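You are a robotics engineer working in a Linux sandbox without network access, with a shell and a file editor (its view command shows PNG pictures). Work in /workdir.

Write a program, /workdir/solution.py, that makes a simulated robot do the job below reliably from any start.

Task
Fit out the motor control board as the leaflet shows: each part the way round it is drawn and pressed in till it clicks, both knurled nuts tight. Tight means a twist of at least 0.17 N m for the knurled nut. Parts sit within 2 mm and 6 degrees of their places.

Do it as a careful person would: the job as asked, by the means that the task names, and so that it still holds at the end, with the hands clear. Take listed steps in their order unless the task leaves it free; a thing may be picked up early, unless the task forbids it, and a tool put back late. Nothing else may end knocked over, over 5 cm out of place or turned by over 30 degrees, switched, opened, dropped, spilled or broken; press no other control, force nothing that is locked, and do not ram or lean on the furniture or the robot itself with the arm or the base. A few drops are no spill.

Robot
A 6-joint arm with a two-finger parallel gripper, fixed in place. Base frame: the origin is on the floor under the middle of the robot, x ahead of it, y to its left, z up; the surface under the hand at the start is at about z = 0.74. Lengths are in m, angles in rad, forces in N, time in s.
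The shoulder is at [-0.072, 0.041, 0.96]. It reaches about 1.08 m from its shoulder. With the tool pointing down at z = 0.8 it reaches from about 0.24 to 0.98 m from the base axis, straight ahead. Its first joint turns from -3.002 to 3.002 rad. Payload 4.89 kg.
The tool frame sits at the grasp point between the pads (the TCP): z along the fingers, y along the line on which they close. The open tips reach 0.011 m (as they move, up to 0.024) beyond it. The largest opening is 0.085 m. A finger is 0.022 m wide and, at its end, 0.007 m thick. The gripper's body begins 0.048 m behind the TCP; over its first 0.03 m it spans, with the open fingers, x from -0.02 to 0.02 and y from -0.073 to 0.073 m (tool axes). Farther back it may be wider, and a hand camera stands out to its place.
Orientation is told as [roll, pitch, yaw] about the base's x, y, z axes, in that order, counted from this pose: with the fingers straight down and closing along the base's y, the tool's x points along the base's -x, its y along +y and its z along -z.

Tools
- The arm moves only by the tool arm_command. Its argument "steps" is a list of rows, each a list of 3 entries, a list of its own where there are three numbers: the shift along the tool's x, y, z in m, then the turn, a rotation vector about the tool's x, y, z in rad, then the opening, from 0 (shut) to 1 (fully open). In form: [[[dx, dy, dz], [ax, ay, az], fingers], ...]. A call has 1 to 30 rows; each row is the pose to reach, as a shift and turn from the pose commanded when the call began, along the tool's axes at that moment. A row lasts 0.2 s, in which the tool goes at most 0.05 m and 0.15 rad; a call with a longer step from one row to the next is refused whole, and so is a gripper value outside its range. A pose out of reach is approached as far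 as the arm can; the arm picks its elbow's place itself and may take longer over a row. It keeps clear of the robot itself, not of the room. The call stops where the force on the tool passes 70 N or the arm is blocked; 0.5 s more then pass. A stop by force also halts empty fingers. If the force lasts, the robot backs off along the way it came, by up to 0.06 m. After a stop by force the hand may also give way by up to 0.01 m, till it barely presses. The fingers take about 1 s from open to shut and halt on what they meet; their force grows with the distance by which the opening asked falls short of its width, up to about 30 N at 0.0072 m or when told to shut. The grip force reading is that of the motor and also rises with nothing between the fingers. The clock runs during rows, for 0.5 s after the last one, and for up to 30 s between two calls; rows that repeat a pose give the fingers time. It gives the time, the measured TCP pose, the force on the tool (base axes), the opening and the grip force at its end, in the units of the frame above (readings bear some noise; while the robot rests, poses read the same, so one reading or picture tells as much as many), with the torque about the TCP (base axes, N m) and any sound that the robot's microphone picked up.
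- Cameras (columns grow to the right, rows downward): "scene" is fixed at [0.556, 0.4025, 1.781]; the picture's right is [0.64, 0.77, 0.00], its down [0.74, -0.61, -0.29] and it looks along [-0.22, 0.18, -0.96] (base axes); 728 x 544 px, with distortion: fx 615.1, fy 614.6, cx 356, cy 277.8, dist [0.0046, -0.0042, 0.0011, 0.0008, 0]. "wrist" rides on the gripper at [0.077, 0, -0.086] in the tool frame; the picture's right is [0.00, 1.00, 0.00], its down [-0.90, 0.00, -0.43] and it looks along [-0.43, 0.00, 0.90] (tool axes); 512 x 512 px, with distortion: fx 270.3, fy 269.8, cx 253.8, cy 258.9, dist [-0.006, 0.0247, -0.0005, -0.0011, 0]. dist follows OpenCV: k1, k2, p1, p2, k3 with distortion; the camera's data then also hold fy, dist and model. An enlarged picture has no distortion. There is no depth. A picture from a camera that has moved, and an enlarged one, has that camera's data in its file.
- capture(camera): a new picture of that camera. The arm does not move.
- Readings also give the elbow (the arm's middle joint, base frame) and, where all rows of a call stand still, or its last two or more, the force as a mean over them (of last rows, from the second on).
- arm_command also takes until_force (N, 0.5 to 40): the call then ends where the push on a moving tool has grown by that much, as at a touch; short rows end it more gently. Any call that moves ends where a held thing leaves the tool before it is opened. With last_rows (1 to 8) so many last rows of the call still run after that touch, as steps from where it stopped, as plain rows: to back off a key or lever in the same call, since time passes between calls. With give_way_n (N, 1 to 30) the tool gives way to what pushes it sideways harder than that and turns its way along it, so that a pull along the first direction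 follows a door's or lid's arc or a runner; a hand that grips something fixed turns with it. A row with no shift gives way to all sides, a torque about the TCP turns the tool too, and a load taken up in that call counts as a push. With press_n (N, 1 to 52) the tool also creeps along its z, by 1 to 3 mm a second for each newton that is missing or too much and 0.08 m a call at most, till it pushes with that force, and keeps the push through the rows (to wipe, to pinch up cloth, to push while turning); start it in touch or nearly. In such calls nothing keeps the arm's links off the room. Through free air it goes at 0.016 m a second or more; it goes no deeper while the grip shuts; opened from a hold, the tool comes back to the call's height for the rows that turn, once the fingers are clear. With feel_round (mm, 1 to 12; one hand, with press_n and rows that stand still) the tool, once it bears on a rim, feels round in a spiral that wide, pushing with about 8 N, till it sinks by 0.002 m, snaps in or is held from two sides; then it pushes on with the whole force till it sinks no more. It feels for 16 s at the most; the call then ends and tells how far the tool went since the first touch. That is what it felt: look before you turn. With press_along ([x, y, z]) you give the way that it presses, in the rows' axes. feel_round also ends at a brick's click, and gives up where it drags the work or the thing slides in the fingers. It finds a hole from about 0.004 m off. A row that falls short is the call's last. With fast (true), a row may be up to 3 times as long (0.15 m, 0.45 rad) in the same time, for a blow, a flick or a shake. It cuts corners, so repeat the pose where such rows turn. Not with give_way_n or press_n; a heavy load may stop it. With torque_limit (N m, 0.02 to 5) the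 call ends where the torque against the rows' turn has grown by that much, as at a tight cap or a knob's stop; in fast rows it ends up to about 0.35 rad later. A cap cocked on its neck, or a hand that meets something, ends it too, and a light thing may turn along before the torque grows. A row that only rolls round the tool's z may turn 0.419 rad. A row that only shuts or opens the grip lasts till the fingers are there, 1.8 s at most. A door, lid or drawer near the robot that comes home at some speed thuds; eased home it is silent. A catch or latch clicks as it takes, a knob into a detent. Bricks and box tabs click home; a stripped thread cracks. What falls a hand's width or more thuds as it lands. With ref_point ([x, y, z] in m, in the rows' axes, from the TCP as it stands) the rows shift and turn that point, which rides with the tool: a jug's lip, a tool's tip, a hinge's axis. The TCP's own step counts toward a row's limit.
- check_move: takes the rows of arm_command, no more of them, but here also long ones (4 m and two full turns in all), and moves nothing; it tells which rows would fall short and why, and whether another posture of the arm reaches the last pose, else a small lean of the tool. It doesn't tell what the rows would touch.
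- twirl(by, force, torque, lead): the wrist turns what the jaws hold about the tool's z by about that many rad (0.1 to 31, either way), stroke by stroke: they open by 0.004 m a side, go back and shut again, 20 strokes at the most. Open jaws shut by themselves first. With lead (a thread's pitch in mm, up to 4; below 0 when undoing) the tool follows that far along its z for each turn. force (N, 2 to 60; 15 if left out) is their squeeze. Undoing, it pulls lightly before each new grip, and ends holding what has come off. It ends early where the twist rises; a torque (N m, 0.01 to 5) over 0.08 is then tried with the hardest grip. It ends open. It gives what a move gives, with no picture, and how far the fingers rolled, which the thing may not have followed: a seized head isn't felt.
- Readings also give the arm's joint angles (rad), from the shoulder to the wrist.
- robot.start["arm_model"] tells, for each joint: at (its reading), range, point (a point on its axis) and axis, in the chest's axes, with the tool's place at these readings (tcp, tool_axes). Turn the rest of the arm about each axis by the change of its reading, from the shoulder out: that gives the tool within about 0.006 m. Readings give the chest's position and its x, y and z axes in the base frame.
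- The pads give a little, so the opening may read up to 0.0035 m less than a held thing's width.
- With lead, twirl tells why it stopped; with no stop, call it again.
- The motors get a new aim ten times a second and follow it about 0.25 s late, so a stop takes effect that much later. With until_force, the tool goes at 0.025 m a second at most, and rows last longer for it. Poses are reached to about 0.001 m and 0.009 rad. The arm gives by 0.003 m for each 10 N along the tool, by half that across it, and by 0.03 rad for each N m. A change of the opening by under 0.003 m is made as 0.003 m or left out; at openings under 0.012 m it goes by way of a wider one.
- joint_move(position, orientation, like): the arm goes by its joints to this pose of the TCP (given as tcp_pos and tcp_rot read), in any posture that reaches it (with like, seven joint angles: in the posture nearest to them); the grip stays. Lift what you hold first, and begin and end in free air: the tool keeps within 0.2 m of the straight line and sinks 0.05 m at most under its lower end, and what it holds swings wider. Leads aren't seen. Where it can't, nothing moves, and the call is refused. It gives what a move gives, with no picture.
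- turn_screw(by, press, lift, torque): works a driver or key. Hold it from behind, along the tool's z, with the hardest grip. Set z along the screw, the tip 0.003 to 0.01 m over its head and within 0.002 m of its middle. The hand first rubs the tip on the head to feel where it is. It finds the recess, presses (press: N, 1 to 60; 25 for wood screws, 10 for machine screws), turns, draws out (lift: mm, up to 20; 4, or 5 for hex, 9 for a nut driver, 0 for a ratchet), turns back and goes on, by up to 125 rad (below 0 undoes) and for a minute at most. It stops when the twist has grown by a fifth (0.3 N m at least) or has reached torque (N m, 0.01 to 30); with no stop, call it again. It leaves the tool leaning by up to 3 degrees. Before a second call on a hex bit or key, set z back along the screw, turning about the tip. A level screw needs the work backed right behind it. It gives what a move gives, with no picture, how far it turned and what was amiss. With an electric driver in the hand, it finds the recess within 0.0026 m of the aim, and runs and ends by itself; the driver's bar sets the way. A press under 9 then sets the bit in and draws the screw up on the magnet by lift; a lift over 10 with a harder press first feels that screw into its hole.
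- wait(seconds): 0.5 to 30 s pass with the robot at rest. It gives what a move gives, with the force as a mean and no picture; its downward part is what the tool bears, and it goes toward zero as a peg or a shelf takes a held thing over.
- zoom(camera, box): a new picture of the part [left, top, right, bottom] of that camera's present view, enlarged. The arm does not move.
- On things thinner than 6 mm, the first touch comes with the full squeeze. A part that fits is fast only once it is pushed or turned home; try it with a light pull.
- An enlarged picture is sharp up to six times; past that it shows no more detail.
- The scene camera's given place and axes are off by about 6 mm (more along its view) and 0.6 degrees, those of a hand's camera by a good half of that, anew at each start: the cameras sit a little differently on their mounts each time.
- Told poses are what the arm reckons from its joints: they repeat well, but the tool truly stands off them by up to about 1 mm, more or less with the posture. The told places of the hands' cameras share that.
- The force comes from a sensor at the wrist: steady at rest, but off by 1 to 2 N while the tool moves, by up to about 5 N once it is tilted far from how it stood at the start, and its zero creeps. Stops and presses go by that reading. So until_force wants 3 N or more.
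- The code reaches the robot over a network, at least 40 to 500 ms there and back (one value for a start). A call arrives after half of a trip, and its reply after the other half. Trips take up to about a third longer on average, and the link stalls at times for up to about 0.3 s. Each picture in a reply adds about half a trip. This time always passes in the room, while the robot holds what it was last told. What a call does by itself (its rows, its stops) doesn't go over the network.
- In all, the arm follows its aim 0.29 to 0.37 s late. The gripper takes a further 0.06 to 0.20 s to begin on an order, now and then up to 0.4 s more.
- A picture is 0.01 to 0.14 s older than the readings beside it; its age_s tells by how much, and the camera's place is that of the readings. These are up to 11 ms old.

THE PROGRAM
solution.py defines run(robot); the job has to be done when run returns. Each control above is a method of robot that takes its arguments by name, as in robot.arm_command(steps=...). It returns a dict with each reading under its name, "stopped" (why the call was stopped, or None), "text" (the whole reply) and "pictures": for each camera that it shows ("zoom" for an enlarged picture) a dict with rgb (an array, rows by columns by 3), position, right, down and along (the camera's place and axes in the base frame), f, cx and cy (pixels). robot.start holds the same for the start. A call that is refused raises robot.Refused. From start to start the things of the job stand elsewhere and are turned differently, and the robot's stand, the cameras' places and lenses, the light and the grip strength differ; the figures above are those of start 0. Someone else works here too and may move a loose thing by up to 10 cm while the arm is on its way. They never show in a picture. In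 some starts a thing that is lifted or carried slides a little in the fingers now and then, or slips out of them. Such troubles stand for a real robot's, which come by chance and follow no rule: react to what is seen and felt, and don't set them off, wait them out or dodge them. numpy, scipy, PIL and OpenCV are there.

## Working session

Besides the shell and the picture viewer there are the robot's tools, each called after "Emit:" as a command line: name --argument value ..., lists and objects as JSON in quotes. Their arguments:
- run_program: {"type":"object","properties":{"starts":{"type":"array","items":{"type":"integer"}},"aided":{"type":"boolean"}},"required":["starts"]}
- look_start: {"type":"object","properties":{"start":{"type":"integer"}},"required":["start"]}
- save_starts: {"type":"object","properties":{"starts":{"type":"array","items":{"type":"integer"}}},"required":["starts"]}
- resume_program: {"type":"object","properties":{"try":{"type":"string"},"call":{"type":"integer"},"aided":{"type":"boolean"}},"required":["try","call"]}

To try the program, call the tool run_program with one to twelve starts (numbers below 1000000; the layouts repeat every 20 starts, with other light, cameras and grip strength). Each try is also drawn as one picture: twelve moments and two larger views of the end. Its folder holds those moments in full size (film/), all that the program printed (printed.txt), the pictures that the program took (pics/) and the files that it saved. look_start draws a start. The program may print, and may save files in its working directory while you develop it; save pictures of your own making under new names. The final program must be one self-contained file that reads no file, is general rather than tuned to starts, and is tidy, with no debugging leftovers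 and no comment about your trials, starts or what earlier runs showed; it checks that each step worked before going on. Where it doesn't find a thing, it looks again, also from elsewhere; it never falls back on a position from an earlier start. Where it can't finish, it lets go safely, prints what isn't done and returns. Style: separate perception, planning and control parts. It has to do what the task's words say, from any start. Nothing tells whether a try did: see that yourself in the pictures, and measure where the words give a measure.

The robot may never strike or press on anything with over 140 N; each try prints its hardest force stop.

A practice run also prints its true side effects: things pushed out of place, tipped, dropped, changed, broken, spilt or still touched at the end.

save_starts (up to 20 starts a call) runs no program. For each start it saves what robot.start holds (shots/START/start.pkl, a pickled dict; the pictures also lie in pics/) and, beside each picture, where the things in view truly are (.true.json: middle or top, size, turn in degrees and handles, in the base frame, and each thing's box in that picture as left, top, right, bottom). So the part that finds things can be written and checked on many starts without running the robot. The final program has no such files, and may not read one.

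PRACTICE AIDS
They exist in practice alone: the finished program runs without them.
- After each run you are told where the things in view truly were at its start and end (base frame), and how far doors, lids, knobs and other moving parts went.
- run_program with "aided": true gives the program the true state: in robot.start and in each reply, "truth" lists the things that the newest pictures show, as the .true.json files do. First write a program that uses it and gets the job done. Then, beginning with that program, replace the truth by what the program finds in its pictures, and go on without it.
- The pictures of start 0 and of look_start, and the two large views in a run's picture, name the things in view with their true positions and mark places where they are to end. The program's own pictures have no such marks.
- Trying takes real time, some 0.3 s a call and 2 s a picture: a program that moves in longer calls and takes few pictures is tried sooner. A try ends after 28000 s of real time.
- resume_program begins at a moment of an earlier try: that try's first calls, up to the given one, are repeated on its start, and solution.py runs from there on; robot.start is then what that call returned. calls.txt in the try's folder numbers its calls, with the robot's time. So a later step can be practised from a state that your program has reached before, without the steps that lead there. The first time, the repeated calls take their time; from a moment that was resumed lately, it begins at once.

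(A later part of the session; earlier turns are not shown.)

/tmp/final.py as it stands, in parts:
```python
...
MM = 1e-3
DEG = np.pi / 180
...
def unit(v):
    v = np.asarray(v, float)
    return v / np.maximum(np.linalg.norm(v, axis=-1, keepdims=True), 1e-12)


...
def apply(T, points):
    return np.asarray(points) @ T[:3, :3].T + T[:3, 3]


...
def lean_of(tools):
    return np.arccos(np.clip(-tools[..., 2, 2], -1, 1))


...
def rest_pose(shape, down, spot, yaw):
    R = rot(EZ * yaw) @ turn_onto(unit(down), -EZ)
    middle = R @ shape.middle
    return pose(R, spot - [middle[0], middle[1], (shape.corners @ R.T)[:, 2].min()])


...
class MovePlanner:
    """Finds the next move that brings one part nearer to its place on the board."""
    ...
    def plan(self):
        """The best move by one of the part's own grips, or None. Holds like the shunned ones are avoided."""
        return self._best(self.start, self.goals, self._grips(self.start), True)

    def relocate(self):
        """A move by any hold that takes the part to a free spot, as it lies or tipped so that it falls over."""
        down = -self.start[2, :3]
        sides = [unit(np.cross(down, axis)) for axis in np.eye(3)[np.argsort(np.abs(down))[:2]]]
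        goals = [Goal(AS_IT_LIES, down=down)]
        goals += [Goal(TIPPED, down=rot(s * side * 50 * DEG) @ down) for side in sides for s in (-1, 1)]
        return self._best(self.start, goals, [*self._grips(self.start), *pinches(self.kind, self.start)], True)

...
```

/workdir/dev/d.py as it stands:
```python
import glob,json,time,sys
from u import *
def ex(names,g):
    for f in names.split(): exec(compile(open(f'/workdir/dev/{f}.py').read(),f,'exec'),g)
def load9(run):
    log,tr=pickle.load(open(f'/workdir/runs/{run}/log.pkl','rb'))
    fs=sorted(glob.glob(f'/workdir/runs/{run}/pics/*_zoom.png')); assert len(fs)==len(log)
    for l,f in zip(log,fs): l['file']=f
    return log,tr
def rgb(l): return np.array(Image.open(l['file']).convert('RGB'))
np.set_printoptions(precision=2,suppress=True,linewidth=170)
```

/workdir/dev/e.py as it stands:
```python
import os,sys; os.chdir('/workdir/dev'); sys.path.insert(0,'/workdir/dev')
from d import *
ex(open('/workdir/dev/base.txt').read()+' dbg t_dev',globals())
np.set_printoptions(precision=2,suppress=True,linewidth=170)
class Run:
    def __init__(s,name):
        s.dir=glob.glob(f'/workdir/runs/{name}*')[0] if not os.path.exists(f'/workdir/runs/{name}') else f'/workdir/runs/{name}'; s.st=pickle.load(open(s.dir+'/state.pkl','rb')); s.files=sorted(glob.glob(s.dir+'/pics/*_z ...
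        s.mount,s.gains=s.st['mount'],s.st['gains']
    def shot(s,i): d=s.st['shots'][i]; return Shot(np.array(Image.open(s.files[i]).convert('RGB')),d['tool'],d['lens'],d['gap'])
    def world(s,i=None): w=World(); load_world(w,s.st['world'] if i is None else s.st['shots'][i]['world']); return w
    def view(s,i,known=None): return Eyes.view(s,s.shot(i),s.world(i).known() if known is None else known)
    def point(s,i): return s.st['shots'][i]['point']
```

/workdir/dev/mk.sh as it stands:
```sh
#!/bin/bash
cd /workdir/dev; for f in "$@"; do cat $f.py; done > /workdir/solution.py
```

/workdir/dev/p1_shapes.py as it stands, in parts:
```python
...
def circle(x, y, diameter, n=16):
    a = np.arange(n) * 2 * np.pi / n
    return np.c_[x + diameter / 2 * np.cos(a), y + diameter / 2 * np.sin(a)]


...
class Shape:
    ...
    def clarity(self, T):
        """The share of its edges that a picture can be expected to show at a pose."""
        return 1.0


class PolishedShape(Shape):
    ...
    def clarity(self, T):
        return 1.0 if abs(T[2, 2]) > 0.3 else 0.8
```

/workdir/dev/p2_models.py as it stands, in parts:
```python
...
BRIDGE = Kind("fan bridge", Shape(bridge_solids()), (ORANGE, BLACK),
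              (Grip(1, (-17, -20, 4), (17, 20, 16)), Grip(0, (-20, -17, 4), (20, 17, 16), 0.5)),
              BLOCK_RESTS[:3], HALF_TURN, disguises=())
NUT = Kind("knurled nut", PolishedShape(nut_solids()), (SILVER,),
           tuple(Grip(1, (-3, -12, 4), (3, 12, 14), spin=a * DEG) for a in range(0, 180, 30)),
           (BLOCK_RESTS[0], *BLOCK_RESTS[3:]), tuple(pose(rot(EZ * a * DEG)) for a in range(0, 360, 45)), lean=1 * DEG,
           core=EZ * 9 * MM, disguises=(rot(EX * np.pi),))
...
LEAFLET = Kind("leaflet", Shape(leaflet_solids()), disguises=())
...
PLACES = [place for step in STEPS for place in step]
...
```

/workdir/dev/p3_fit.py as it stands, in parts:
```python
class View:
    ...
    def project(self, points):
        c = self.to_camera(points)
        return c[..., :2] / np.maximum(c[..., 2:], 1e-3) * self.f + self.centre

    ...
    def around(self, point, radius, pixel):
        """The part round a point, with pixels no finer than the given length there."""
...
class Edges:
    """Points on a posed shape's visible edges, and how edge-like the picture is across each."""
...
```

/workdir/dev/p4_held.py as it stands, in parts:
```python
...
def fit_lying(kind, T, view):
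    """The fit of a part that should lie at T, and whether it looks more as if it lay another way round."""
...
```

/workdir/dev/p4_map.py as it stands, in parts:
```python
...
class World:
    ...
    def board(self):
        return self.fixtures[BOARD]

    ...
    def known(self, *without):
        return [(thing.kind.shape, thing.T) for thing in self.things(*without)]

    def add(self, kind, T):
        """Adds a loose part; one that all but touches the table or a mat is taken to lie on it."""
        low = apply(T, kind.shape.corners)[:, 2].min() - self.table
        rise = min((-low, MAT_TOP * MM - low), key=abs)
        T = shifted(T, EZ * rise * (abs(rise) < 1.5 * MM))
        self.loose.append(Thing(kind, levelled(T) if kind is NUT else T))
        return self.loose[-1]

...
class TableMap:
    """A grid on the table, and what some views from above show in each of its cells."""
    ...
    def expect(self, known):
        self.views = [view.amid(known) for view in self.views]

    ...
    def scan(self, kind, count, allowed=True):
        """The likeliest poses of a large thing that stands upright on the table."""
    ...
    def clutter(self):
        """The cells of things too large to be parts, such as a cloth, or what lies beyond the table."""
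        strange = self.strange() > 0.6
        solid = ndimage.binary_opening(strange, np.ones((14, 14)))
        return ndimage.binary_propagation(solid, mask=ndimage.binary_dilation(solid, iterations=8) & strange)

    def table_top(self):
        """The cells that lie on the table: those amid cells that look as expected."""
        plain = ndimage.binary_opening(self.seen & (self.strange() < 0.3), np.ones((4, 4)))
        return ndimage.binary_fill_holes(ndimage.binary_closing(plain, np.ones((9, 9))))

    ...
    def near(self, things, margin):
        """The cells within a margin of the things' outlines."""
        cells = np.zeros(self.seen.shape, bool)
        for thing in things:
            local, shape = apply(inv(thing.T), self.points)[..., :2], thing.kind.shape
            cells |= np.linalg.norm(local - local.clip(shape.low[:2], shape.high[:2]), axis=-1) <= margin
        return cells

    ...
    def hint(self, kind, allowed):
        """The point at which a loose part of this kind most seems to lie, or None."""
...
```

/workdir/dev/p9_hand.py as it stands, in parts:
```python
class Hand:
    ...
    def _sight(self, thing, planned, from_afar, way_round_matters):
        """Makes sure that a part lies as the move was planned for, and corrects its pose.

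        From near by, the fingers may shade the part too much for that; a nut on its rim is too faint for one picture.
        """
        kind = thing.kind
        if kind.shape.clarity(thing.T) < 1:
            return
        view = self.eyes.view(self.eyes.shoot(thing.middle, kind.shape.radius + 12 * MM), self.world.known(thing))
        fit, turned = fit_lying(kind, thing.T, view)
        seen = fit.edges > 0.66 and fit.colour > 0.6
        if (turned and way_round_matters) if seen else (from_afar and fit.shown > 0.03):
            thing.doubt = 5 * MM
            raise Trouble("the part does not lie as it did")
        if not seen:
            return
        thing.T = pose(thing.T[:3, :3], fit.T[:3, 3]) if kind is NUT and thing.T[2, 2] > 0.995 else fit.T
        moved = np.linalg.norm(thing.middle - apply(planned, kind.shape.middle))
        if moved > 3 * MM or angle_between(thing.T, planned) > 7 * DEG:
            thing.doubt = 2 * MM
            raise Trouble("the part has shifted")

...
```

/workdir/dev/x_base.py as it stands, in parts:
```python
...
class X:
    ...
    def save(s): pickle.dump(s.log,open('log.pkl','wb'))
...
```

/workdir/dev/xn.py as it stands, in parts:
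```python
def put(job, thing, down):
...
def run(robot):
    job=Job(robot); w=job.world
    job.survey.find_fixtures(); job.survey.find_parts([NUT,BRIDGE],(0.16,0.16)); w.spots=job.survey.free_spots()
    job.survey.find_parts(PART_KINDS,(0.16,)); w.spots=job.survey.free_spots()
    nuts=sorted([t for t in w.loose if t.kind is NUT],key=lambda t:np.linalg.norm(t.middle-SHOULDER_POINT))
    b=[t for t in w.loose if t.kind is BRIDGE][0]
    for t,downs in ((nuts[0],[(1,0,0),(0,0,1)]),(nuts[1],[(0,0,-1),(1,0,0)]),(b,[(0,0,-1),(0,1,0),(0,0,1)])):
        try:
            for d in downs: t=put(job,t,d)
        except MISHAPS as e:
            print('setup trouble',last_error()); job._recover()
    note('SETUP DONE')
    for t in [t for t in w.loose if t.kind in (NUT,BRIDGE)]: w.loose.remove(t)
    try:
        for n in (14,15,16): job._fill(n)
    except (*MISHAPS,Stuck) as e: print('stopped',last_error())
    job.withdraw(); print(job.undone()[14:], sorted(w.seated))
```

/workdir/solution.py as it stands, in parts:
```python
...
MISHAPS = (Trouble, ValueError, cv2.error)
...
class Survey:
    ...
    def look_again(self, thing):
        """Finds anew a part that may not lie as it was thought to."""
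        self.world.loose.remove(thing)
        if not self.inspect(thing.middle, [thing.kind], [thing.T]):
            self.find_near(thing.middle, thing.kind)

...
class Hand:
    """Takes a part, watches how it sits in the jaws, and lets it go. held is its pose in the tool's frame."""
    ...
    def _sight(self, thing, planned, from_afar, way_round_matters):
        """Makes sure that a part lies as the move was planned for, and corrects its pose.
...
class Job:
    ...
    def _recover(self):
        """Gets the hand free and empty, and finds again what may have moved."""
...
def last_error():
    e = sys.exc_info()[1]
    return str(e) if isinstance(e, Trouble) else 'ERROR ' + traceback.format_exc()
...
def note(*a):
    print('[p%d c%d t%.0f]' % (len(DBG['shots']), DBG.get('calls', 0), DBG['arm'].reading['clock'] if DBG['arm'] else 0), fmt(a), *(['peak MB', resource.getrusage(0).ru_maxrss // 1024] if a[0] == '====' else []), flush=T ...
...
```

```bash
cd /workdir/dev && awk '/sight/{f=1} f' ../runs/029_start3/notes.txt | grep -v "press\|gauge\|fixture\|steady" | cut -c1-170 | head -42; echo; awk '/sight/{f=1} f' ../runs/029_start9/notes.txt | grep -v "press\|gauge\|fixture\|steady" | cut -c1-170 | head -70
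```

```text
[p79 c173 t402] sight fit(s4.51 c1.54 e0.71 sh1.08 [718.7   5.1 747.8] tilt 1) [-0.7 -0.1  1.2] 6.07 -2.28
[p80 c175 t407] sight fit(s0.41 c-0.39 e0.19 sh0.92 [713.6   5.5 748.5] tilt 3) [-5.1  0.4  0.7] 3.73 0.87
[p80 c177 t411] gripped 0.00 24.00 [-2.4 -2.6 -1.7]
[p81 c182 t421] sight fit(s5.84 c2.04 e0.82 sh1.25 [963.6 -27.3 738.5] tilt 0) [-0.9 -0.1 -0.1] 0.92 -2.45
[p82 c184 t426] sight fit(s4.91 c1.57 e0.75 sh1.22 [963.2 -27.6 738.9] tilt 1) [-0.3 -0.3  0.4] 3.14 -2.36
[p82 c186 t430] gripped 24.50 24.00 [-1.2 -0.5 -0.4]
[p82 c192 t446] down False 0.19 [-0.  -0.1  0.5]
[p85 c201 t460] inspect [578.7 235.4 745.5] 3 knurled nut fit(s5.96 c2.17 e0.74 sh1.39 [578.3 236.3 737.8] tilt 1)
[p86 c204 t468] sight fit(s4.97 c1.75 e0.75 sh1.11 [579.4 235.6 738.8] tilt 0) [ 1.1 -0.6  0.2] 4.82 -2.44
[p87 c206 t472] sight fit(s4.64 c1.44 e0.83 sh0.93 [574.7 235.9 740.4] tilt 1) [-4.8  0.2  1.6] 1.93 -3.47
[p88 c212 t482] sight fit(s6.97 c2.79 e0.95 sh1.14 [ 654.3 -110.2  746.7] tilt 0) [-2.  -0.   0.2] 0.19 -10.76
[p89 c214 t486] sight fit(s6.78 c2.86 e0.94 sh1.05 [ 653.9 -110.   746.9] tilt 0) [-0.3  0.2  0.1] 0.11 -10.55
[p89 c216 t491] gripped 39.60 40.00 [-0.6 -0.2  0.4]
[p89 c222 t505] down False 0.28 [-0.8  0.1  0.1]
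[p92 c231 t519] inspect [546.7  75.4 746.5] 3 fan bridge fit(s6.97 c2.73 e0.98 sh1.12 [547.7  75.1 739.3] tilt 0)
[p93 c234 t527] sight fit(s5.49 c1.95 e1.00 sh0.76 [545.3  74.1 739.9] tilt 0) [-2.4 -1.   1.3] 0.67 -9.48
[p94 c236 t531] sight fit(s5.68 c1.90 e1.00 sh0.89 [545.2  74.  740.4] tilt 1) [-0.1 -0.   0.5] 0.24 -9.67
[p94 c239 t536] SETUP DONE
[p105 c261 t574] inspect [546.7  75.4 746.5] 3 fan bridge fit(s6.94 c2.73 e0.97 sh1.12 [547.6  75.2 739.3] tilt 0)
[p105 c261 t574] ==== 14 fan bridge lean -0 0 left -1 True 40.00 50.00 0.58 peak MB 355
[p106 c263 t579] sight fit(s6.99 c2.74 e0.97 sh1.14 [547.4  75.6 738.8] tilt 0) [-0.2  0.4  0.2] 0.16 -10.86
[p107 c265 t583] sight fit(s6.87 c2.81 e0.97 sh1.07 [547.5  75.5 738.8] tilt 0) [ 0.1 -0.   0.1] 0.09 -10.74
[p107 c267 t588] gripped 39.60 40.00 [-0.9 -0.1 -0.3]
[p108 c269 t590] watch [-1.3 -0.  -1. ] [-0.2  0.4 -0.6]
[p109 c271 t597] watch [ 0.  0. -0.] [ 0.1  0.  -0. ]
[p110 c274 t600] watch [ 0. -0. -0.] [0. 0. 0.]
[p124 c314 t668] inspect [582.6 237.6 753.5] 3 knurled nut fit(s6.06 c2.17 e0.78 sh1.35 [578.7 235.7 737.8] tilt 1)
[p127 c320 t681] inspect [774.6   9.6 753.5] 3 knurled nut fit(s6.11 c2.10 e0.79 sh1.41 [771.   12.8 745.9] tilt 1)
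[p127 c320 t681] ==== 15 knurled nut lean -1 -0 left -1 True 24.00 34.00 3.76 peak MB 355
[p128 c323 t689] sight fit(s5.99 c2.22 e0.80 sh1.26 [770.   13.  746.4] tilt 1) [-1.   0.2 -0.2] 2.04 -2.19
[p129 c325 t694] sight fit(s5.67 c2.06 e0.76 sh1.28 [770.5  12.9 746.5] tilt 1) [ 0.5 -0.1  0.1] 0.86 -2.15
[p129 c327 t698] gripped 24.50 24.00 [-0.6 -0.8  0.5]
[p130 c329 t700] watch [-1.6  0.1 -0.6] [-0.9  1.2  0.7]
[p131 c331 t704] watch [ 0.1 -0.1 -0. ] [0.  0.1 0. ]
[p132 c334 t707] watch [ 0. -0. -0.] [0.1 0.1 0. ]
[p132 c344 t784] twirl 3.46 fingers rolled: 16.581 / strokes: 6
[p132 c345 t848] twirl 1.66 fingers rolled: 15.708 / strokes: 6
[p132 c346 t883] twirl 0.77 fingers rolled: 5.341 / strokes: 4 / stopped: the twist at the wrist rose to the torque asked for
[p133 c349 t887] ==== 16 knurled nut lean -1 0 left -1 True 24.00 34.00 3.80 peak MB 355
[p134 c352 t892] sight fit(s5.99 c2.29 e0.78 sh1.26 [577.2 235.7 738.4] tilt 1) [-1.5 -0.1 -0.2] 1.74 -2.12
[p135 c354 t896] sight fit(s5.74 c2.13 e0.76 sh1.28 [577.7 235.6 738.6] tilt 0) [ 0.5 -0.   0.2] 0.56 -2.21
[p135 c356 t900] gripped 24.50 24.00 [-0.5 -0.1  0. ]

[p76 c159 t353] sight fit(s4.99 c1.93 e0.73 sh1.08 [773.5  72.9 749. ] tilt 1) [0.2 0.3 1.3] 1.61 -2.08
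[p77 c161 t358] sight fit(s4.68 c1.67 e0.82 sh0.85 [771.9  69.3 749.5] tilt 1) [-1.6 -3.7  0.5] 2.23 -3.09
[p78 c166 t370] sight fit(s6.01 c2.20 e0.81 sh1.26 [829.  149.7 747.6] tilt 2) [-0.7 -0.2 -0. ] 1.50 -2.32
[p79 c168 t375] sight fit(s5.69 c2.06 e0.76 sh1.28 [829.1 149.5 747.9] tilt 1) [ 0.1 -0.3  0.3] 0.91 -2.21
[p79 c170 t379] gripped 24.90 24.00 [-0.5 -0.2  0.3]
[p79 c176 t393] down False 0.25 [-0.1 -0.4  0.3]
[p82 c185 t408] inspect [567.  182.2 746.6] 3 knurled nut fit(s5.90 c2.16 e0.73 sh1.38 [565.9 182.9 739. ] tilt 1)
[p83 c188 t416] sight fit(s4.95 c1.75 e0.75 sh1.11 [566.1 184.2 740.6] tilt 0) [0.2 1.2 0.9] 3.86 -2.65
[p84 c190 t420] sight fit(s4.61 c1.46 e0.82 sh0.91 [564.3 180.3 741.8] tilt 1) [-1.8 -3.8  1.3] 3.12 -3.76
[p85 c196 t431] sight fit(s6.99 c2.83 e0.96 sh1.11 [954.2 205.2 746.5] tilt 5) [ 0.  -0.2 -0.1] 0.17 -10.83
[p86 c198 t435] sight fit(s6.83 c2.87 e0.93 sh1.09 [954.1 205.  746.7] tilt 5) [-0.1 -0.2  0.2] 0.13 -10.54
[p86 c200 t440] gripped 39.60 40.00 [ 0.1 -0.2  0.3]
[p86 c206 t456] down False 0.33 [ 0.1 -0.3  0.8]
[p89 c216 t476] inspect [619.   86.2 747.6] 3 fan bridge fit(s6.83 c2.61 e0.98 sh1.12 [619.7  84.8 740.2] tilt 0)
[p90 c219 t482] sight fit(s5.60 c1.99 e1.00 sh0.80 [619.4  85.8 740. ] tilt 0) [-0.3  1.   0.2] 0.28 -9.59
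[p91 c221 t487] sight fit(s5.83 c2.06 e0.99 sh0.90 [619.7  85.7 740.1] tilt 0) [ 0.3 -0.1  0.1] 0.21 -9.81
[p91 c223 t492] gripped 39.60 40.00 [ 0.2 -1.   0.5]
[p91 c230 t508] down False -0.12 [-0.1 -0.3  0.7]
[p94 c239 t524] inspect [619.   86.2 760.3] 3 fan bridge fit(s5.82 c2.44 e0.94 sh0.84 [618.5  80.2 761.7] tilt 95)
[p94 c239 t524] SETUP DONE
```

```bash
cd /workdir/dev && cat p4_map.py; grep -n "def bridge_solids" -A16 p2_models.py
```

```text
@dataclass(eq=False)
class Thing:
    kind: Kind
    T: np.ndarray
    doubt: float = 0.0

    @property
    def middle(self):
        return apply(self.T, self.kind.shape.middle)

    def boxes(self):
        boxes = leaflet_boxes() if self.kind is LEAFLET else Boxes.of(self.kind.shape.boxes)
        return Boxes(boxes.centre, boxes.axes, boxes.half + self.doubt).at(self.T)


class World:
    """What has been seen so far.

    seated maps the number of a place on the board to the part's pose there; spots are free points on the table.
    """

    def __init__(self):
        self.table = TABLE_HEIGHT
        self.fixtures, self.loose, self.seated = {}, [], {}
        self.clutter, self.spots = Boxes.of([]), []

    @property
    def board(self):
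        return self.fixtures[BOARD]

    def things(self, *without):
        """All things but the given ones, which for parts on the board are given by number."""
        mounted = [Thing(PLACES[n][0], self.board.T @ T) for n, T in self.seated.items() if n not in without]
        return [thing for thing in (*self.fixtures.values(), *mounted, *self.loose) if thing not in without]

    def holders(self, kind):
        return [Thing(holder, self.fixtures[mat].T @ T)
                for holder, mat, T in HOLDERS.get(kind, ()) if mat in self.fixtures]

    def known(self, *without):
        return [(thing.kind.shape, thing.T) for thing in self.things(*without)]

    def add(self, kind, T):
        """Adds a loose part; one that all but touches the table or a mat is taken to lie on it."""
        low = apply(T, kind.shape.corners)[:, 2].min() - self.table
        rise = min((-low, MAT_TOP * MM - low), key=abs)
        T = shifted(T, EZ * rise * (abs(rise) < 1.5 * MM))
        self.loose.append(Thing(kind, levelled(T) if kind is NUT else T))
        return self.loose[-1]

    def missing(self):
        """The kinds of which a part has yet to be found."""
        seen = [thing.kind for thing in self.things()]
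        return [kind for kind in PART_KINDS if seen.count(kind) < sum(k is kind for k, _ in PLACES)]


class TableMap:
    """A grid on the table, and what some views from above show in each of its cells."""
    PITCH = 4 * MM

    def __init__(self, views, centre, reach, table):
        self.views, self.table = views, table
        steps = np.arange(-reach, reach, self.PITCH)
        xs, ys = np.meshgrid(centre[0] + steps, centre[1] + steps)
        self.points = np.stack([xs, ys, np.full(xs.shape, table + 0.01)], -1)
        self.pixels = [view.project(self.points).astype(np.float32) for view in views]
        self.weights = [(view.shows(self.points, 2) * unit(view.eye - self.points)[..., 2] ** 12).astype(np.float32)
                        for view in views]
        self.seen = np.sum(self.weights, 0) > 0
        self.expect([])

    def expect(self, known):
        self.views = [view.amid(known) for view in self.views]

    def gather(self, image_of, blur=1.5 * MM, over_leaflet=True):
        """The mean over the views of an image made from each."""
        total, weights = 0, 1e-9
        for view, uv, weight in zip(self.views, self.pixels, self.weights):
            sigma = blur * view.f / (view.eye[2] - self.table)
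            material = view.backdrop[1]
            clear = material >= 0
            if not over_leaflet:
                clear &= cv2.dilate((material == CARD).astype(np.uint8), np.ones((9, 9), np.uint8)) == 0
            layers = cv2.GaussianBlur(np.dstack([image_of(view) * clear, clear]).astype(np.float32), (0, 0), sigma)
            cells = cv2.remap(layers, uv[..., 0], uv[..., 1], cv2.INTER_LINEAR)
            total, weights = total + weight * cells[..., 0], weights + weight * (cells[..., 1] + 0.01)
        return (total / weights).astype(np.float32)

    def peaks(self, image, apart, count):
        """The cells of the highest values, none nearer to another than the given distance."""
        image, cells = image.copy(), []
        for _ in range(count):
            cells.append(np.unravel_index(image.argmax(), image.shape))
            image[self.distance(self.points[cells[-1]]) < apart] = -np.inf
        return cells

    def distance(self, point):
        return np.linalg.norm((self.points - point)[..., :2], axis=-1)

    def scan(self, kind, count, allowed=True):
        """The likeliest poses of a large thing that stands upright on the table."""
        if kind is LEAFLET:
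            shape, strange = LEAFLET_FOOT, (2 * self.strange() - 1) * self.seen
            evidence = {CARD: strange, WOOD: -strange}
        else:
            shape, evidence = kind.shape, {m: self.gather(lambda view: view.evidence(m)) for m in kind.telltale}
        n = 2 * int(np.linalg.norm(shape.corners[:, :2], axis=1).max() / self.PITCH) + 3
        above = View(np.zeros((n, n, 3)), pose(np.diag([1, -1, -1]), 20 * EZ), 20 / self.PITCH, n // 2, n // 2)
        ids = render(shape, np.eye(4), above)[::-1]
        layers = [(image, ((ids >= 0) & (shape.material[ids] == m)).astype(np.float32))
                  for m, image in evidence.items()]
        best, heading = np.full(self.seen.shape, -np.inf), np.zeros(self.seen.shape)
        for degrees in range(0, 360, 6):
            turn = cv2.getRotationMatrix2D((n // 2, n // 2), -degrees, 1)
            score = sum(cv2.filter2D(image, -1, cv2.warpAffine(layer, turn, (n, n)), borderType=cv2.BORDER_CONSTANT)
                        for image, layer in layers)
            heading[score > best] = degrees * DEG
            best = np.maximum(best, score)
        cells = self.peaks(np.where(allowed, best, -np.inf), 0.08, count)
        return [flat_pose([*self.points[cell][:2], self.table], heading[cell]) for cell in cells if best[cell] > 0]

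    def find_fixture(self, kind, allowed=True):
        """The fit of the board, a mat or the leaflet, or None."""
        fits = []
        for rough in self.scan(kind, 2, allowed):
            outline = apply(rough, kind.shape.corners * [1, 1, 0])
            views = sorted(self.views, key=lambda view: -view.shows(outline).mean())[:4]
            views = [view for view in views if view.shows(outline).any()]
            starts = [rough] + lookalikes(kind, rough)
            if kind is LEAFLET:
                starts += [rough @ flat_pose(-ahead * EY, a * DEG) for ahead in (12 * MM, 28 * MM) for a in (-4, 0, 4)]
            for T in starts if views else ():
                prior = T, stiffness([0.03, 0.03, 0.002], [0.002, 0.002, 0.1])
                fit = refine(kind.shape, T, views, np.array([5, 3.5, 2.5, 1.7, 1.2]) * MM, prior, 1 * MM)
                fits.append(appraise(kind.shape, fit, views, 1.2 * MM))
        fits = [fit for fit in fits if fit.colour > 0.5 and fit.edges > 0.3]
        return max(fits, key=lambda fit: fit.colour + 8 * fit.edges, default=None)

    def strange(self):
        """For each cell, from 0 to 1, how little it looks like what is expected there."""
        return self.gather(lambda view: ANY_COLOUR[view.cells] > view.background, over_leaflet=False)

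    def clutter(self):
        """The cells of things too large to be parts, such as a cloth, or what lies beyond the table."""
        strange = self.strange() > 0.6
        solid = ndimage.binary_opening(strange, np.ones((14, 14)))
        return ndimage.binary_propagation(solid, mask=ndimage.binary_dilation(solid, iterations=8) & strange)

    def table_top(self):
        """The cells that lie on the table: those amid cells that look as expected."""
        plain = ndimage.binary_opening(self.seen & (self.strange() < 0.3), np.ones((4, 4)))
        return ndimage.binary_fill_holes(ndimage.binary_closing(plain, np.ones((9, 9))))

    def beyond(self):
        """The cells that are seen to lie beyond the table's edge."""
        patches, _ = ndimage.label(self.table_top())
        largest = 1 + np.bincount(patches.ravel(), minlength=2)[1:].argmax()
        return ndimage.binary_opening(self.seen & (patches != largest), np.ones((4, 4)))

    def near(self, things, margin):
        """The cells within a margin of the things' outlines."""
        cells = np.zeros(self.seen.shape, bool)
        for thing in things:
            local, shape = apply(inv(thing.T), self.points)[..., :2], thing.kind.shape
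            cells |= np.linalg.norm(local - local.clip(shape.low[:2], shape.high[:2]), axis=-1) <= margin
        return cells

    def boxes(self, cells, height):
        """Boxes of this height over the given cells."""
        k, bounds = 5, []
        coarse = ndimage.maximum_filter(cells, k)[k // 2::k, k // 2::k]
        points, half = self.points[k // 2::k, k // 2::k, :2], k * self.PITCH / 2
        for row, line_points in zip(coarse, points):
            for run, in ndimage.find_objects(ndimage.label(row)[0]):
                bounds.append([[*(line_points[run][0] - half), self.table],
                               [*(line_points[run][-1] + half), self.table + height]])
        return Boxes.of(bounds)

    def hint(self, kind, allowed):
        """The point at which a loose part of this kind most seems to lie, or None."""
        if kind is BRIDGE:
            return next((apply(T, kind.shape.middle) for T in self.scan(kind, 1, allowed)), None)
        heat = self.gather(lambda view: np.max([view.evidence(m) for m in kind.telltale], 0).clip(1) - 1,
                           0.3 * kind.shape.radius, over_leaflet=False) * allowed
        cell, = self.peaks(heat, 0, 1)
        return self.points[cell] + 5 * MM * EZ if heat[cell] > 0.08 else None
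56:def bridge_solids():
57-    solids = [prism(rounded(0, 0, 41.4, 41.4, 3), 0, 4, ORANGE), prism(rounded(0, 0, 40.2, 40.2, 2.8), 4, 16, BLACK)]
58-    around = (np.arange(16) + 8.5) * np.pi / 8
59-    for side in (-1, 1):
60-        end = rounded(side * 70, 0, 16, 18, 7)
61-        inboard = side * end[:, 0] < 70
62-        end[inboard] = rounded(side * 70, 0, 16, 18, 0.05)[inboard]
63-        hole = np.c_[side * 70 + 3.6 * np.cos(around), 3.6 * np.sin(around)]
64-        solids += [block(side * 41.35, 0, 41.3, 18, 0, 4, ORANGE), tube(end, hole, 0, 4, ORANGE)]
65-    return solids
66-
67-
68-def nut_solids():
69-    solids = [tube(circle(0, 0, d, 24), circle(0, 0, 7.5, 24), *z, MIRROR)
70-              for d, z in ((24.1, (4, 14)), (13.4, (0, 4)))]
71-    return [Solid([(q, m if np.ptp(q[:, 2]) else SILVER, bevel) for q, m, bevel in s.faces], s.bounds) for s in solids]
72-
```

```bash
cd /workdir/dev && cat > /tmp/t3.py <<'EOF'
import sys; sys.path.insert(0,'/workdir/dev')
from e import *
ims=[]
for name,i in (('029_start3',85),('029_start3',86),('029_start3',79),('029_start9',75),('029_start9',76),('029_start9',83)):
    r=Run(name); w=r.world(i); t=min([t for t in w.loose if t.kind is NUT],key=lambda t:np.linalg.norm(t.middle-r.point(i)))
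    v=r.view(i,w.known(t)); f,_=fit_lying(NUT,t.T,v); print('elev',np.degrees(np.arcsin(unit(v.eye-t.middle)[2])))
    c=v.around(t.middle,.019,0.1*MM); k=500/max(c.size)
    im=cv2.resize(np.clip(c.rgb,0,255).astype(np.uint8),None,fx=k,fy=k,interpolation=cv2.INTER_CUBIC)
    for T,col in ((t.T,(0,255,0)),(f.T,(255,0,255))):
        e=Edges(NUT.shape,T,c)
        for u in (c.project(e.points)+.5)*k-.5: cv2.circle(im,(int(round(u[0]*16)),int(round(u[1]*16))),16,col,-1,cv2.LINE_AA,4)
    ims.append(cv2.resize(im,(500,500)))
Image.fromarray(np.vstack([np.hstack(ims[i:i+3]) for i in range(0,6,3)])).save('/tmp/a.png')
EOF
OMP_NUM_THREADS=1 python3 /tmp/t3.py
```

```text
[p0 c0 t0] sight fit(s4.97 c1.75 e0.75 sh1.11 [579.44 235.63 738.8 ] tilt 0) [ 1.13 -0.65  0.2 ] 4.82 -2.44
elev 32.14206021297175
[p0 c0 t0] sight fit(s4.64 c1.44 e0.83 sh0.93 [574.66 235.88 740.38] tilt 1) [-4.77  0.25  1.58] 1.93 -3.47
elev 17.22918165747907
[p0 c0 t0] sight fit(s0.41 c-0.39 e0.19 sh0.92 [713.61   5.49 748.53] tilt 3) [-5.07  0.44  0.73] 3.73 0.87
elev 11.83958298041353
[p0 c0 t0] sight fit(s4.99 c1.93 e0.73 sh1.08 [773.46  72.92 749.03] tilt 1) [0.25 0.29 1.34] 1.61 -2.08
elev 28.83063186604005
[p0 c0 t0] sight fit(s4.68 c1.67 e0.82 sh0.85 [771.89  69.26 749.48] tilt 1) [-1.56 -3.66  0.46] 2.23 -3.09
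elev 10.222375614571387
[p0 c0 t0] sight fit(s4.61 c1.46 e0.82 sh0.91 [564.27 180.33 741.82] tilt 1) [-1.79 -3.84  1.25] 3.12 -3.76
elev 15.669487839982404
```

View /tmp/a.png

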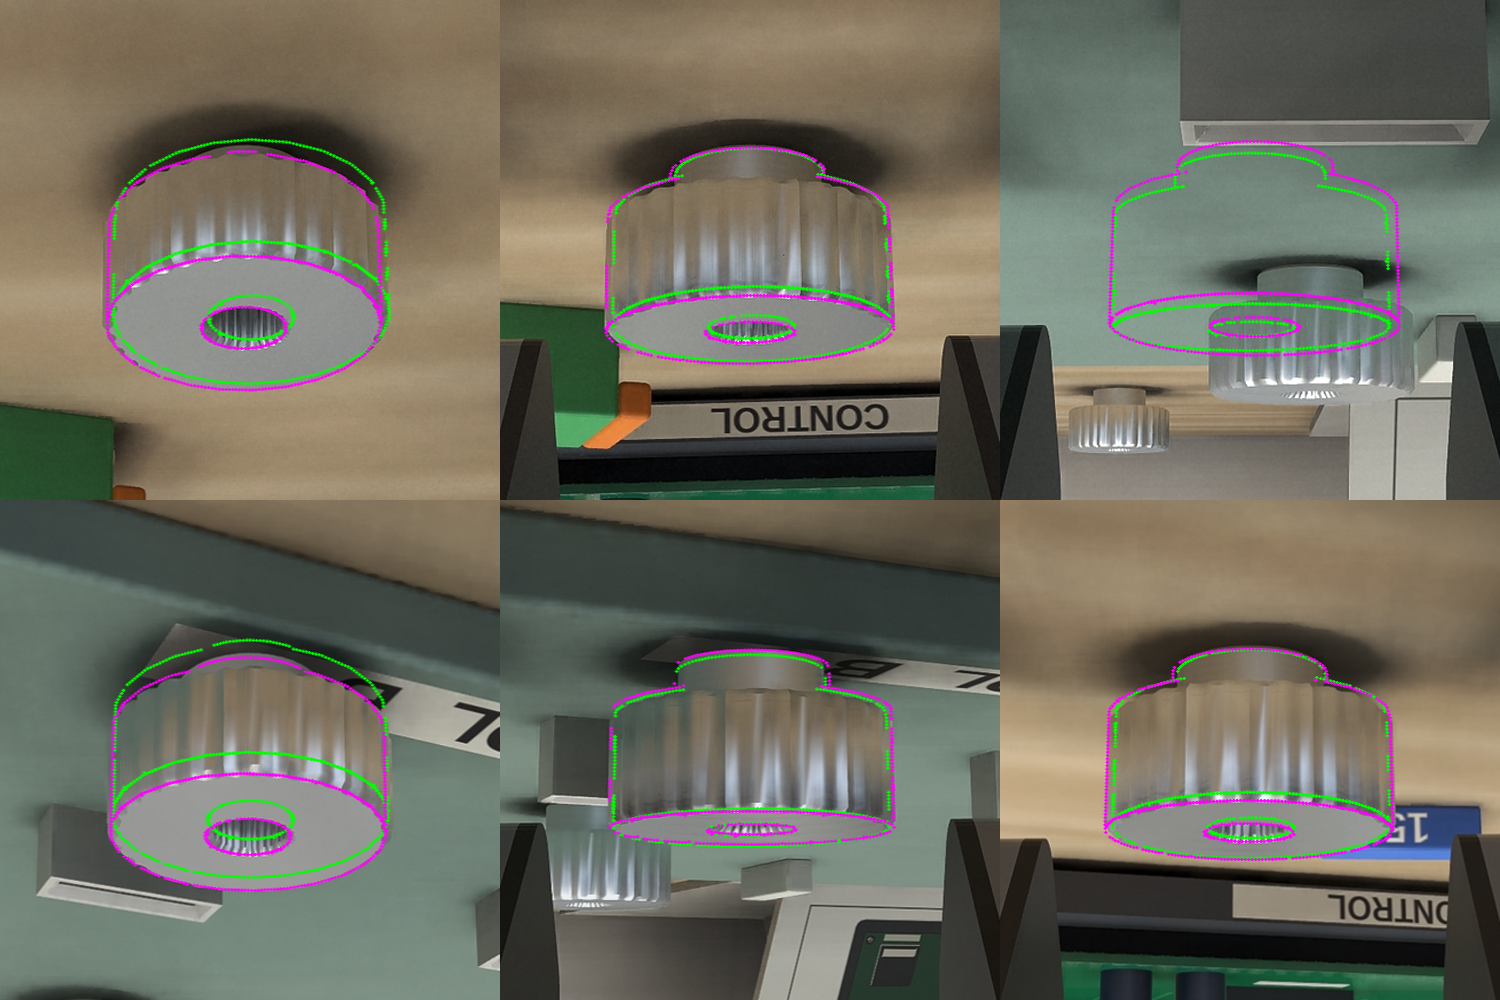

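```bash
cd /workdir/dev && python3 - <<'EOF'
def sub(f,a,b):
    s=open(f).read(); assert s.count(a)==1,(f,a); open(f,'w').write(s.replace(a,b))
sub('p9_hand.py','''a nut on its rim is too faint for one picture.
        """
        kind = thing.kind
        if kind.shape.clarity(thing.T) < 1:
''','''a toppled nut is too faint for one picture.
        """
        kind = thing.kind
        if kind is NUT and thing.T[2, 2] < 0.3:
''')
sub('p4_map.py','''        if kind is BRIDGE:
            return next((apply(T, kind.shape.middle) for T in self.scan(kind, 1, allowed)), None)
''','''        upright = self.scan(kind, 1, allowed) if kind is BRIDGE else []
        if upright:
            return apply(upright[0], kind.shape.middle)
''')
EOF
cat > /tmp/t5.py <<'EOF'
import sys; sys.path.insert(0,'/workdir/dev')
from e import *
r=Run('029_start9'); w=r.world(); w.spots=r.st['spots']
V=[r.view(i,[]) for i in range(94,103)]
tm=TableMap(V,w.board.T[:3,3],0.72,w.table); tm.expect(w.known())
al=tm.near([t for k,t in w.fixtures.items() if k is not LEAFLET],0.16)&~tm.clutter()&tm.table_top()
print('hint',tm.hint(BRIDGE,al),'true 618 88')
for down in ((0,1,0),(0,-1,0),(0,0,1)):
  for yaw in (0,45,90,135):
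    t=w.add(BRIDGE,rest_pose(BRIDGE.shape,down,np.array([.618,.088,w.table]),yaw*DEG)); t0=time.time()
    pl=MovePlanner(w,t,PLACES[14][1]); m=pl.plan()
    if m is None: m=pl.relocate(); print('  relocate')
    print(down,yaw,m and (m.goal.turns_left,round(m.cost,1),m.width,np.round([lean_of(t.T@m.hold)/DEG,lean_of(m.goal.T@m.hold)/DEG])),'%.1f s'%(time.time()-t0)); w.loose.remove(t)
for down in ((0,0,1),(1,0,0)):
  for spot in ([.618,.088],[.95,.2],[.85,.15]):
    t=w.add(NUT,rest_pose(NUT.shape,down,np.array([*spot,w.table]),0)); t0=time.time()
    pl=MovePlanner(w,t,PLACES[15][1]); m=pl.plan()
    if m is None: m=pl.relocate(); print('  relocate')
    print('nut',down,spot,m and (m.goal.turns_left,round(m.cost,1),m.width,np.round([lean_of(t.T@m.hold)/DEG,lean_of(m.goal.T@m.hold)/DEG])),'%.1f s'%(time.time()-t0)); w.loose.remove(t)
EOF
OMP_NUM_THREADS=1 python3 /tmp/t5.py
```

```text
hint [0.62 0.09 0.75] true 618 88
(0, 1, 0) 0 (0, np.float64(8.2), np.float64(0.04), array([45., 45.])) 0.1 s
(0, 1, 0) 45 (0, np.float64(8.2), np.float64(0.04), array([50., 40.])) 0.1 s
(0, 1, 0) 90 (0, np.float64(8.2), np.float64(0.04), array([40., 50.])) 0.1 s
(0, 1, 0) 135 (0, np.float64(8.2), np.float64(0.04), array([45., 45.])) 0.1 s
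(0, -1, 0) 0 (0, np.float64(8.2), np.float64(0.04), array([40., 50.])) 0.1 s
(0, -1, 0) 45 (0, np.float64(8.3), np.float64(0.04), array([40., 50.])) 0.1 s
(0, -1, 0) 90 (0, np.float64(8.2), np.float64(0.04), array([50., 40.])) 0.1 s
(0, -1, 0) 135 (0, np.float64(8.2), np.float64(0.04), array([50., 40.])) 0.1 s
  relocate
(0, 0, 1) 0 (4, np.float64(34.1), np.float64(0.042), array([ 0., 50.])) 23.8 s
  relocate
(0, 0, 1) 45 (4, np.float64(34.0), np.float64(0.056), array([ 0., 50.])) 21.2 s
  relocate
(0, 0, 1) 90 (4, np.float64(34.1), np.float64(0.042), array([ 0., 50.])) 21.4 s
  relocate
(0, 0, 1) 135 (4, np.float64(34.0), np.float64(0.056), array([ 0., 50.])) 20.5 s
nut (0, 0, 1) [0.618, 0.088] (1, np.float64(16.1), np.float64(0.024), array([50., 40.])) 0.2 s
  relocate
nut (0, 0, 1) [0.95, 0.2] (3, np.float64(29.2), np.float64(0.025), array([0., 0.])) 2.8 s
  relocate
nut (0, 0, 1) [0.85, 0.15] (3, np.float64(29.2), np.float64(0.025), array([0., 0.])) 2.9 s
nut (1, 0, 0) [0.618, 0.088] (0, np.float64(9.0), np.float64(0.024), array([45., 45.])) 1.1 s
nut (1, 0, 0) [0.95, 0.2] (1, np.float64(13.1), np.float64(0.024), array([0., 0.])) 0.2 s
nut (1, 0, 0) [0.85, 0.15] (1, np.float64(13.1), np.float64(0.024), array([0., 0.])) 0.2 s
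```

```bash
cd /workdir/dev && python3 - <<'EOF'
s=open('xn.py').read()
s=s.replace("    for t,downs in","    job.hand._sight=lambda thing,planned,afar,w_: afar and Hand._sight(job.hand,thing,planned,afar,w_)\n    for t,downs in").replace("    note('SETUP DONE')","    del job.hand._sight\n    note('SETUP DONE')").replace("(0,1,0),(0,0,1)])","(0,1,0)])")
s=s.replace("(nuts[0],[(1,0,0),(0,0,1)])","(nuts[0],[(0,0,-1),(1,0,0),(0,0,1)])")
s=s.replace("            for d in downs: t=put(job,t,d)\n        except MISHAPS as e:\n            print('setup trouble',last_error()); job._recover()",
"""            for d in downs:
                for _ in range(2):
                    try: t=put(job,t,d); break
                    except Trouble:
                        print('setup trouble',last_error()); job._recover()
                        if t in w.loose: job.survey.look_again(t)
                        t=w.loose[-1]
        except MISHAPS as e:
            print('setup trouble',last_error()); job._recover()""")
open('xn.py','w').write(s)
EOF
./mk.sh $(cat base.txt) xn dbg xf; python3 -c "import ast;ast.parse(open('/workdir/solution.py').read())"
```

```text
(no output)
```

Emit:
run_program --starts '[3,9]' --aided true

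```text
start 3: the program ran to its end; ended at 1523 s after 574 calls; force stops 0; side effects: none; picture: runs/030_start3/film.png
truly, at the start (base frame, m): control board chassis middle [0.738, 0.235, 0.771], turned -90.0 degrees; fan bridge middle [0.655, -0.11, 0.756], turned -178.0 degrees; motor driver middle [0.627, 0.561, 0.751], turned -179.0 degrees; terminal block middle [0.572, 0.318, 0.746], turned 154.0 degrees; motor driver middle [0.694, 0.617, 0.75], turned 155.0 degrees; terminal block middle [0.726, 0.515, 0.754], turned -23.0 degrees; motor driver middle [0.652, 0.49, 0.756], turned 90.0 degrees; terminal block middle [0.775, 0.43, 0.754], turned 160.0 degrees; motor driver middle [0.626, 0.275, 0.751], turned -146.0 degrees; terminal block middle [0.63, 0.204, 0.746], turned 157.0 degrees; flat fuse middle [0.883, -0.043, 0.742], turned -45.0 degrees; flat fuse middle [0.644, 0.33, 0.742], turned -148.0 degrees; flat fuse middle [0.797, -0.164, 0.742], turned -6.0 degrees; relay middle [0.621, 0.031, 0.755], turned -71.0 degrees; processor card middle [0.604, 0.456, 0.749], turned -105.0 degrees; radio card middle [0.815, 0.425, 0.768], turned -90.0 degrees
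truly, at the end (base frame, m): control board chassis middle [0.738, 0.235, 0.771], turned -90.0 degrees; fan bridge middle [0.743, 0.255, 0.794], turned -90.0 degrees; motor driver middle [0.627, 0.561, 0.751], turned -179.0 degrees; terminal block middle [0.572, 0.318, 0.746], turned 154.0 degrees; motor driver middle [0.694, 0.617, 0.75], turned 155.0 degrees; terminal block middle [0.726, 0.515, 0.754], turned -23.0 degrees; motor driver middle [0.652, 0.49, 0.756], turned 90.0 degrees; terminal block middle [0.775, 0.43, 0.754], turned 160.0 degrees; motor driver middle [0.626, 0.275, 0.751], turned -146.0 degrees; terminal block middle [0.63, 0.204, 0.746], turned 157.0 degrees; flat fuse middle [0.883, -0.043, 0.742], turned -45.0 degrees; flat fuse middle [0.644, 0.33, 0.742], turned -148.0 degrees; relay middle [0.597, 0.111, 0.753], turned -88.0 degrees; processor card middle [0.604, 0.456, 0.749], turned -105.0 degrees; radio card middle [0.815, 0.425, 0.768], turned -90.0 degrees; knurled nut middle [0.744, 0.185, 0.797], turned 115.0 degrees
put knurled nut (0, 0, -1) now knurled nut [0. 0. 1.] [577.7 234.5 745.5]
setup trouble the part slipped from the fingers
put knurled nut (1, 0, 0) now knurled nut [ 1. -0.  0.] [577.7 236.5 753. ]
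put knurled nut (0, 0, 1) now knurled nut [ 0.  0. -1.] [578.6 236.1 743.4]
put knurled nut (0, 0, -1) now knurled nut [0. 0. 1.] [551.  131.9 745.5]
put knurled nut (1, 0, 0) now knurled nut [ 1. -0. -0.] [579.4 180.5 752.5]
put fan bridge (0, 0, -1) now fan bridge [-0. -0.  1.] [504.3 159.3 746.5]
put fan bridge (0, 1, 0) now fan bridge [-0.  -1.  -0.1] [503.4 159.  759.1]
Trouble with the fan bridge: the part has shifted.
[] [14, 15, 16]
pics 174 real 1156 cpu 94 peak MB 390

start 9: the program ran to its end; ended at 1515 s after 566 calls; force stops 0; side effects: none; picture: runs/030_start9/film.png
truly, at the start (base frame, m): control board chassis middle [0.639, 0.334, 0.771], turned -45.0 degrees; fan bridge middle [0.954, 0.206, 0.755], turned -131.0 degrees; motor driver middle [0.323, 0.444, 0.751], turned 44.0 degrees; terminal block middle [0.407, 0.434, 0.754], turned 77.0 degrees; motor driver middle [0.336, 0.428, 0.751], turned -140.0 degrees; terminal block middle [0.401, 0.526, 0.754], turned -38.0 degrees; motor driver middle [0.491, 0.436, 0.756], turned -111.0 degrees; terminal block middle [0.495, 0.498, 0.762], turned 45.0 degrees; motor driver middle [0.575, 0.462, 0.756], turned 82.0 degrees; terminal block middle [0.519, 0.288, 0.746], turned 89.0 degrees; flat fuse middle [0.968, 0.347, 0.742], turned -54.0 degrees; flat fuse middle [0.576, 0.247, 0.742], turned -29.0 degrees; flat fuse middle [0.735, 0.144, 0.75], turned -15.0 degrees; relay middle [0.76, 0.22, 0.765], turned 45.0 degrees; processor card middle [0.488, 0.595, 0.761], turned -45.0 degrees; radio card middle [0.559, 0.523, 0.768], turned -45.0 degrees
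truly, at the end (base frame, m): control board chassis middle [0.638, 0.334, 0.771], turned -45.0 degrees; fan bridge middle [0.629, 0.352, 0.794], turned 135.0 degrees; motor driver middle [0.336, 0.428, 0.751], turned -140.0 degrees; motor driver middle [0.491, 0.436, 0.756], turned -111.0 degrees; terminal block middle [0.495, 0.498, 0.762], turned 45.0 degrees; motor driver middle [0.575, 0.462, 0.756], turned 82.0 degrees; terminal block middle [0.519, 0.288, 0.746], turned 89.0 degrees; flat fuse middle [0.968, 0.347, 0.742], turned -54.0 degrees; flat fuse middle [0.576, 0.247, 0.742], turned -29.0 degrees; flat fuse middle [0.735, 0.144, 0.75], turned -15.0 degrees; relay middle [0.76, 0.219, 0.765], turned 45.0 degrees; processor card middle [0.488, 0.595, 0.761], turned -45.0 degrees; knurled nut middle [0.579, 0.402, 0.797], turned -23.0 degrees; knurled nut middle [0.678, 0.303, 0.797], turned 58.0 degrees; fuse board middle [0.819, 0.168, 0.748], turned -45.0 degrees; control board leaflet middle [0.78, 0.533, 0.873], turned -46.0 degrees
put knurled nut (0, 0, -1) now knurled nut [0. 0. 1.] [567.2 182.4 746.4]
put knurled nut (1, 0, 0) now knurled nut [ 1.  0. -0.] [525.8 223.1 755.4]
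put knurled nut (0, 0, 1) now knurled nut [ 0.  0. -1.] [564.9 185.6 744.7]
put knurled nut (0, 0, -1) now knurled nut [0. 0. 1.] [511.  167.6 746.4]
setup trouble the part slipped from the fingers
put knurled nut (1, 0, 0) now knurled nut [1. 0. 0.] [510.2 166.8 754.9]
put fan bridge (0, 0, -1) now fan bridge [-0.  0.  1.] [620.   85.6 747.4]
put fan bridge (0, 1, 0) now fan bridge [ 0.  -1.  -0.1] [579.  127.8 760. ]
Trouble with the fan bridge: the spot is not free.
[] [14, 15, 16]
pics 175 real 1157 cpu 92 peak MB 393
```

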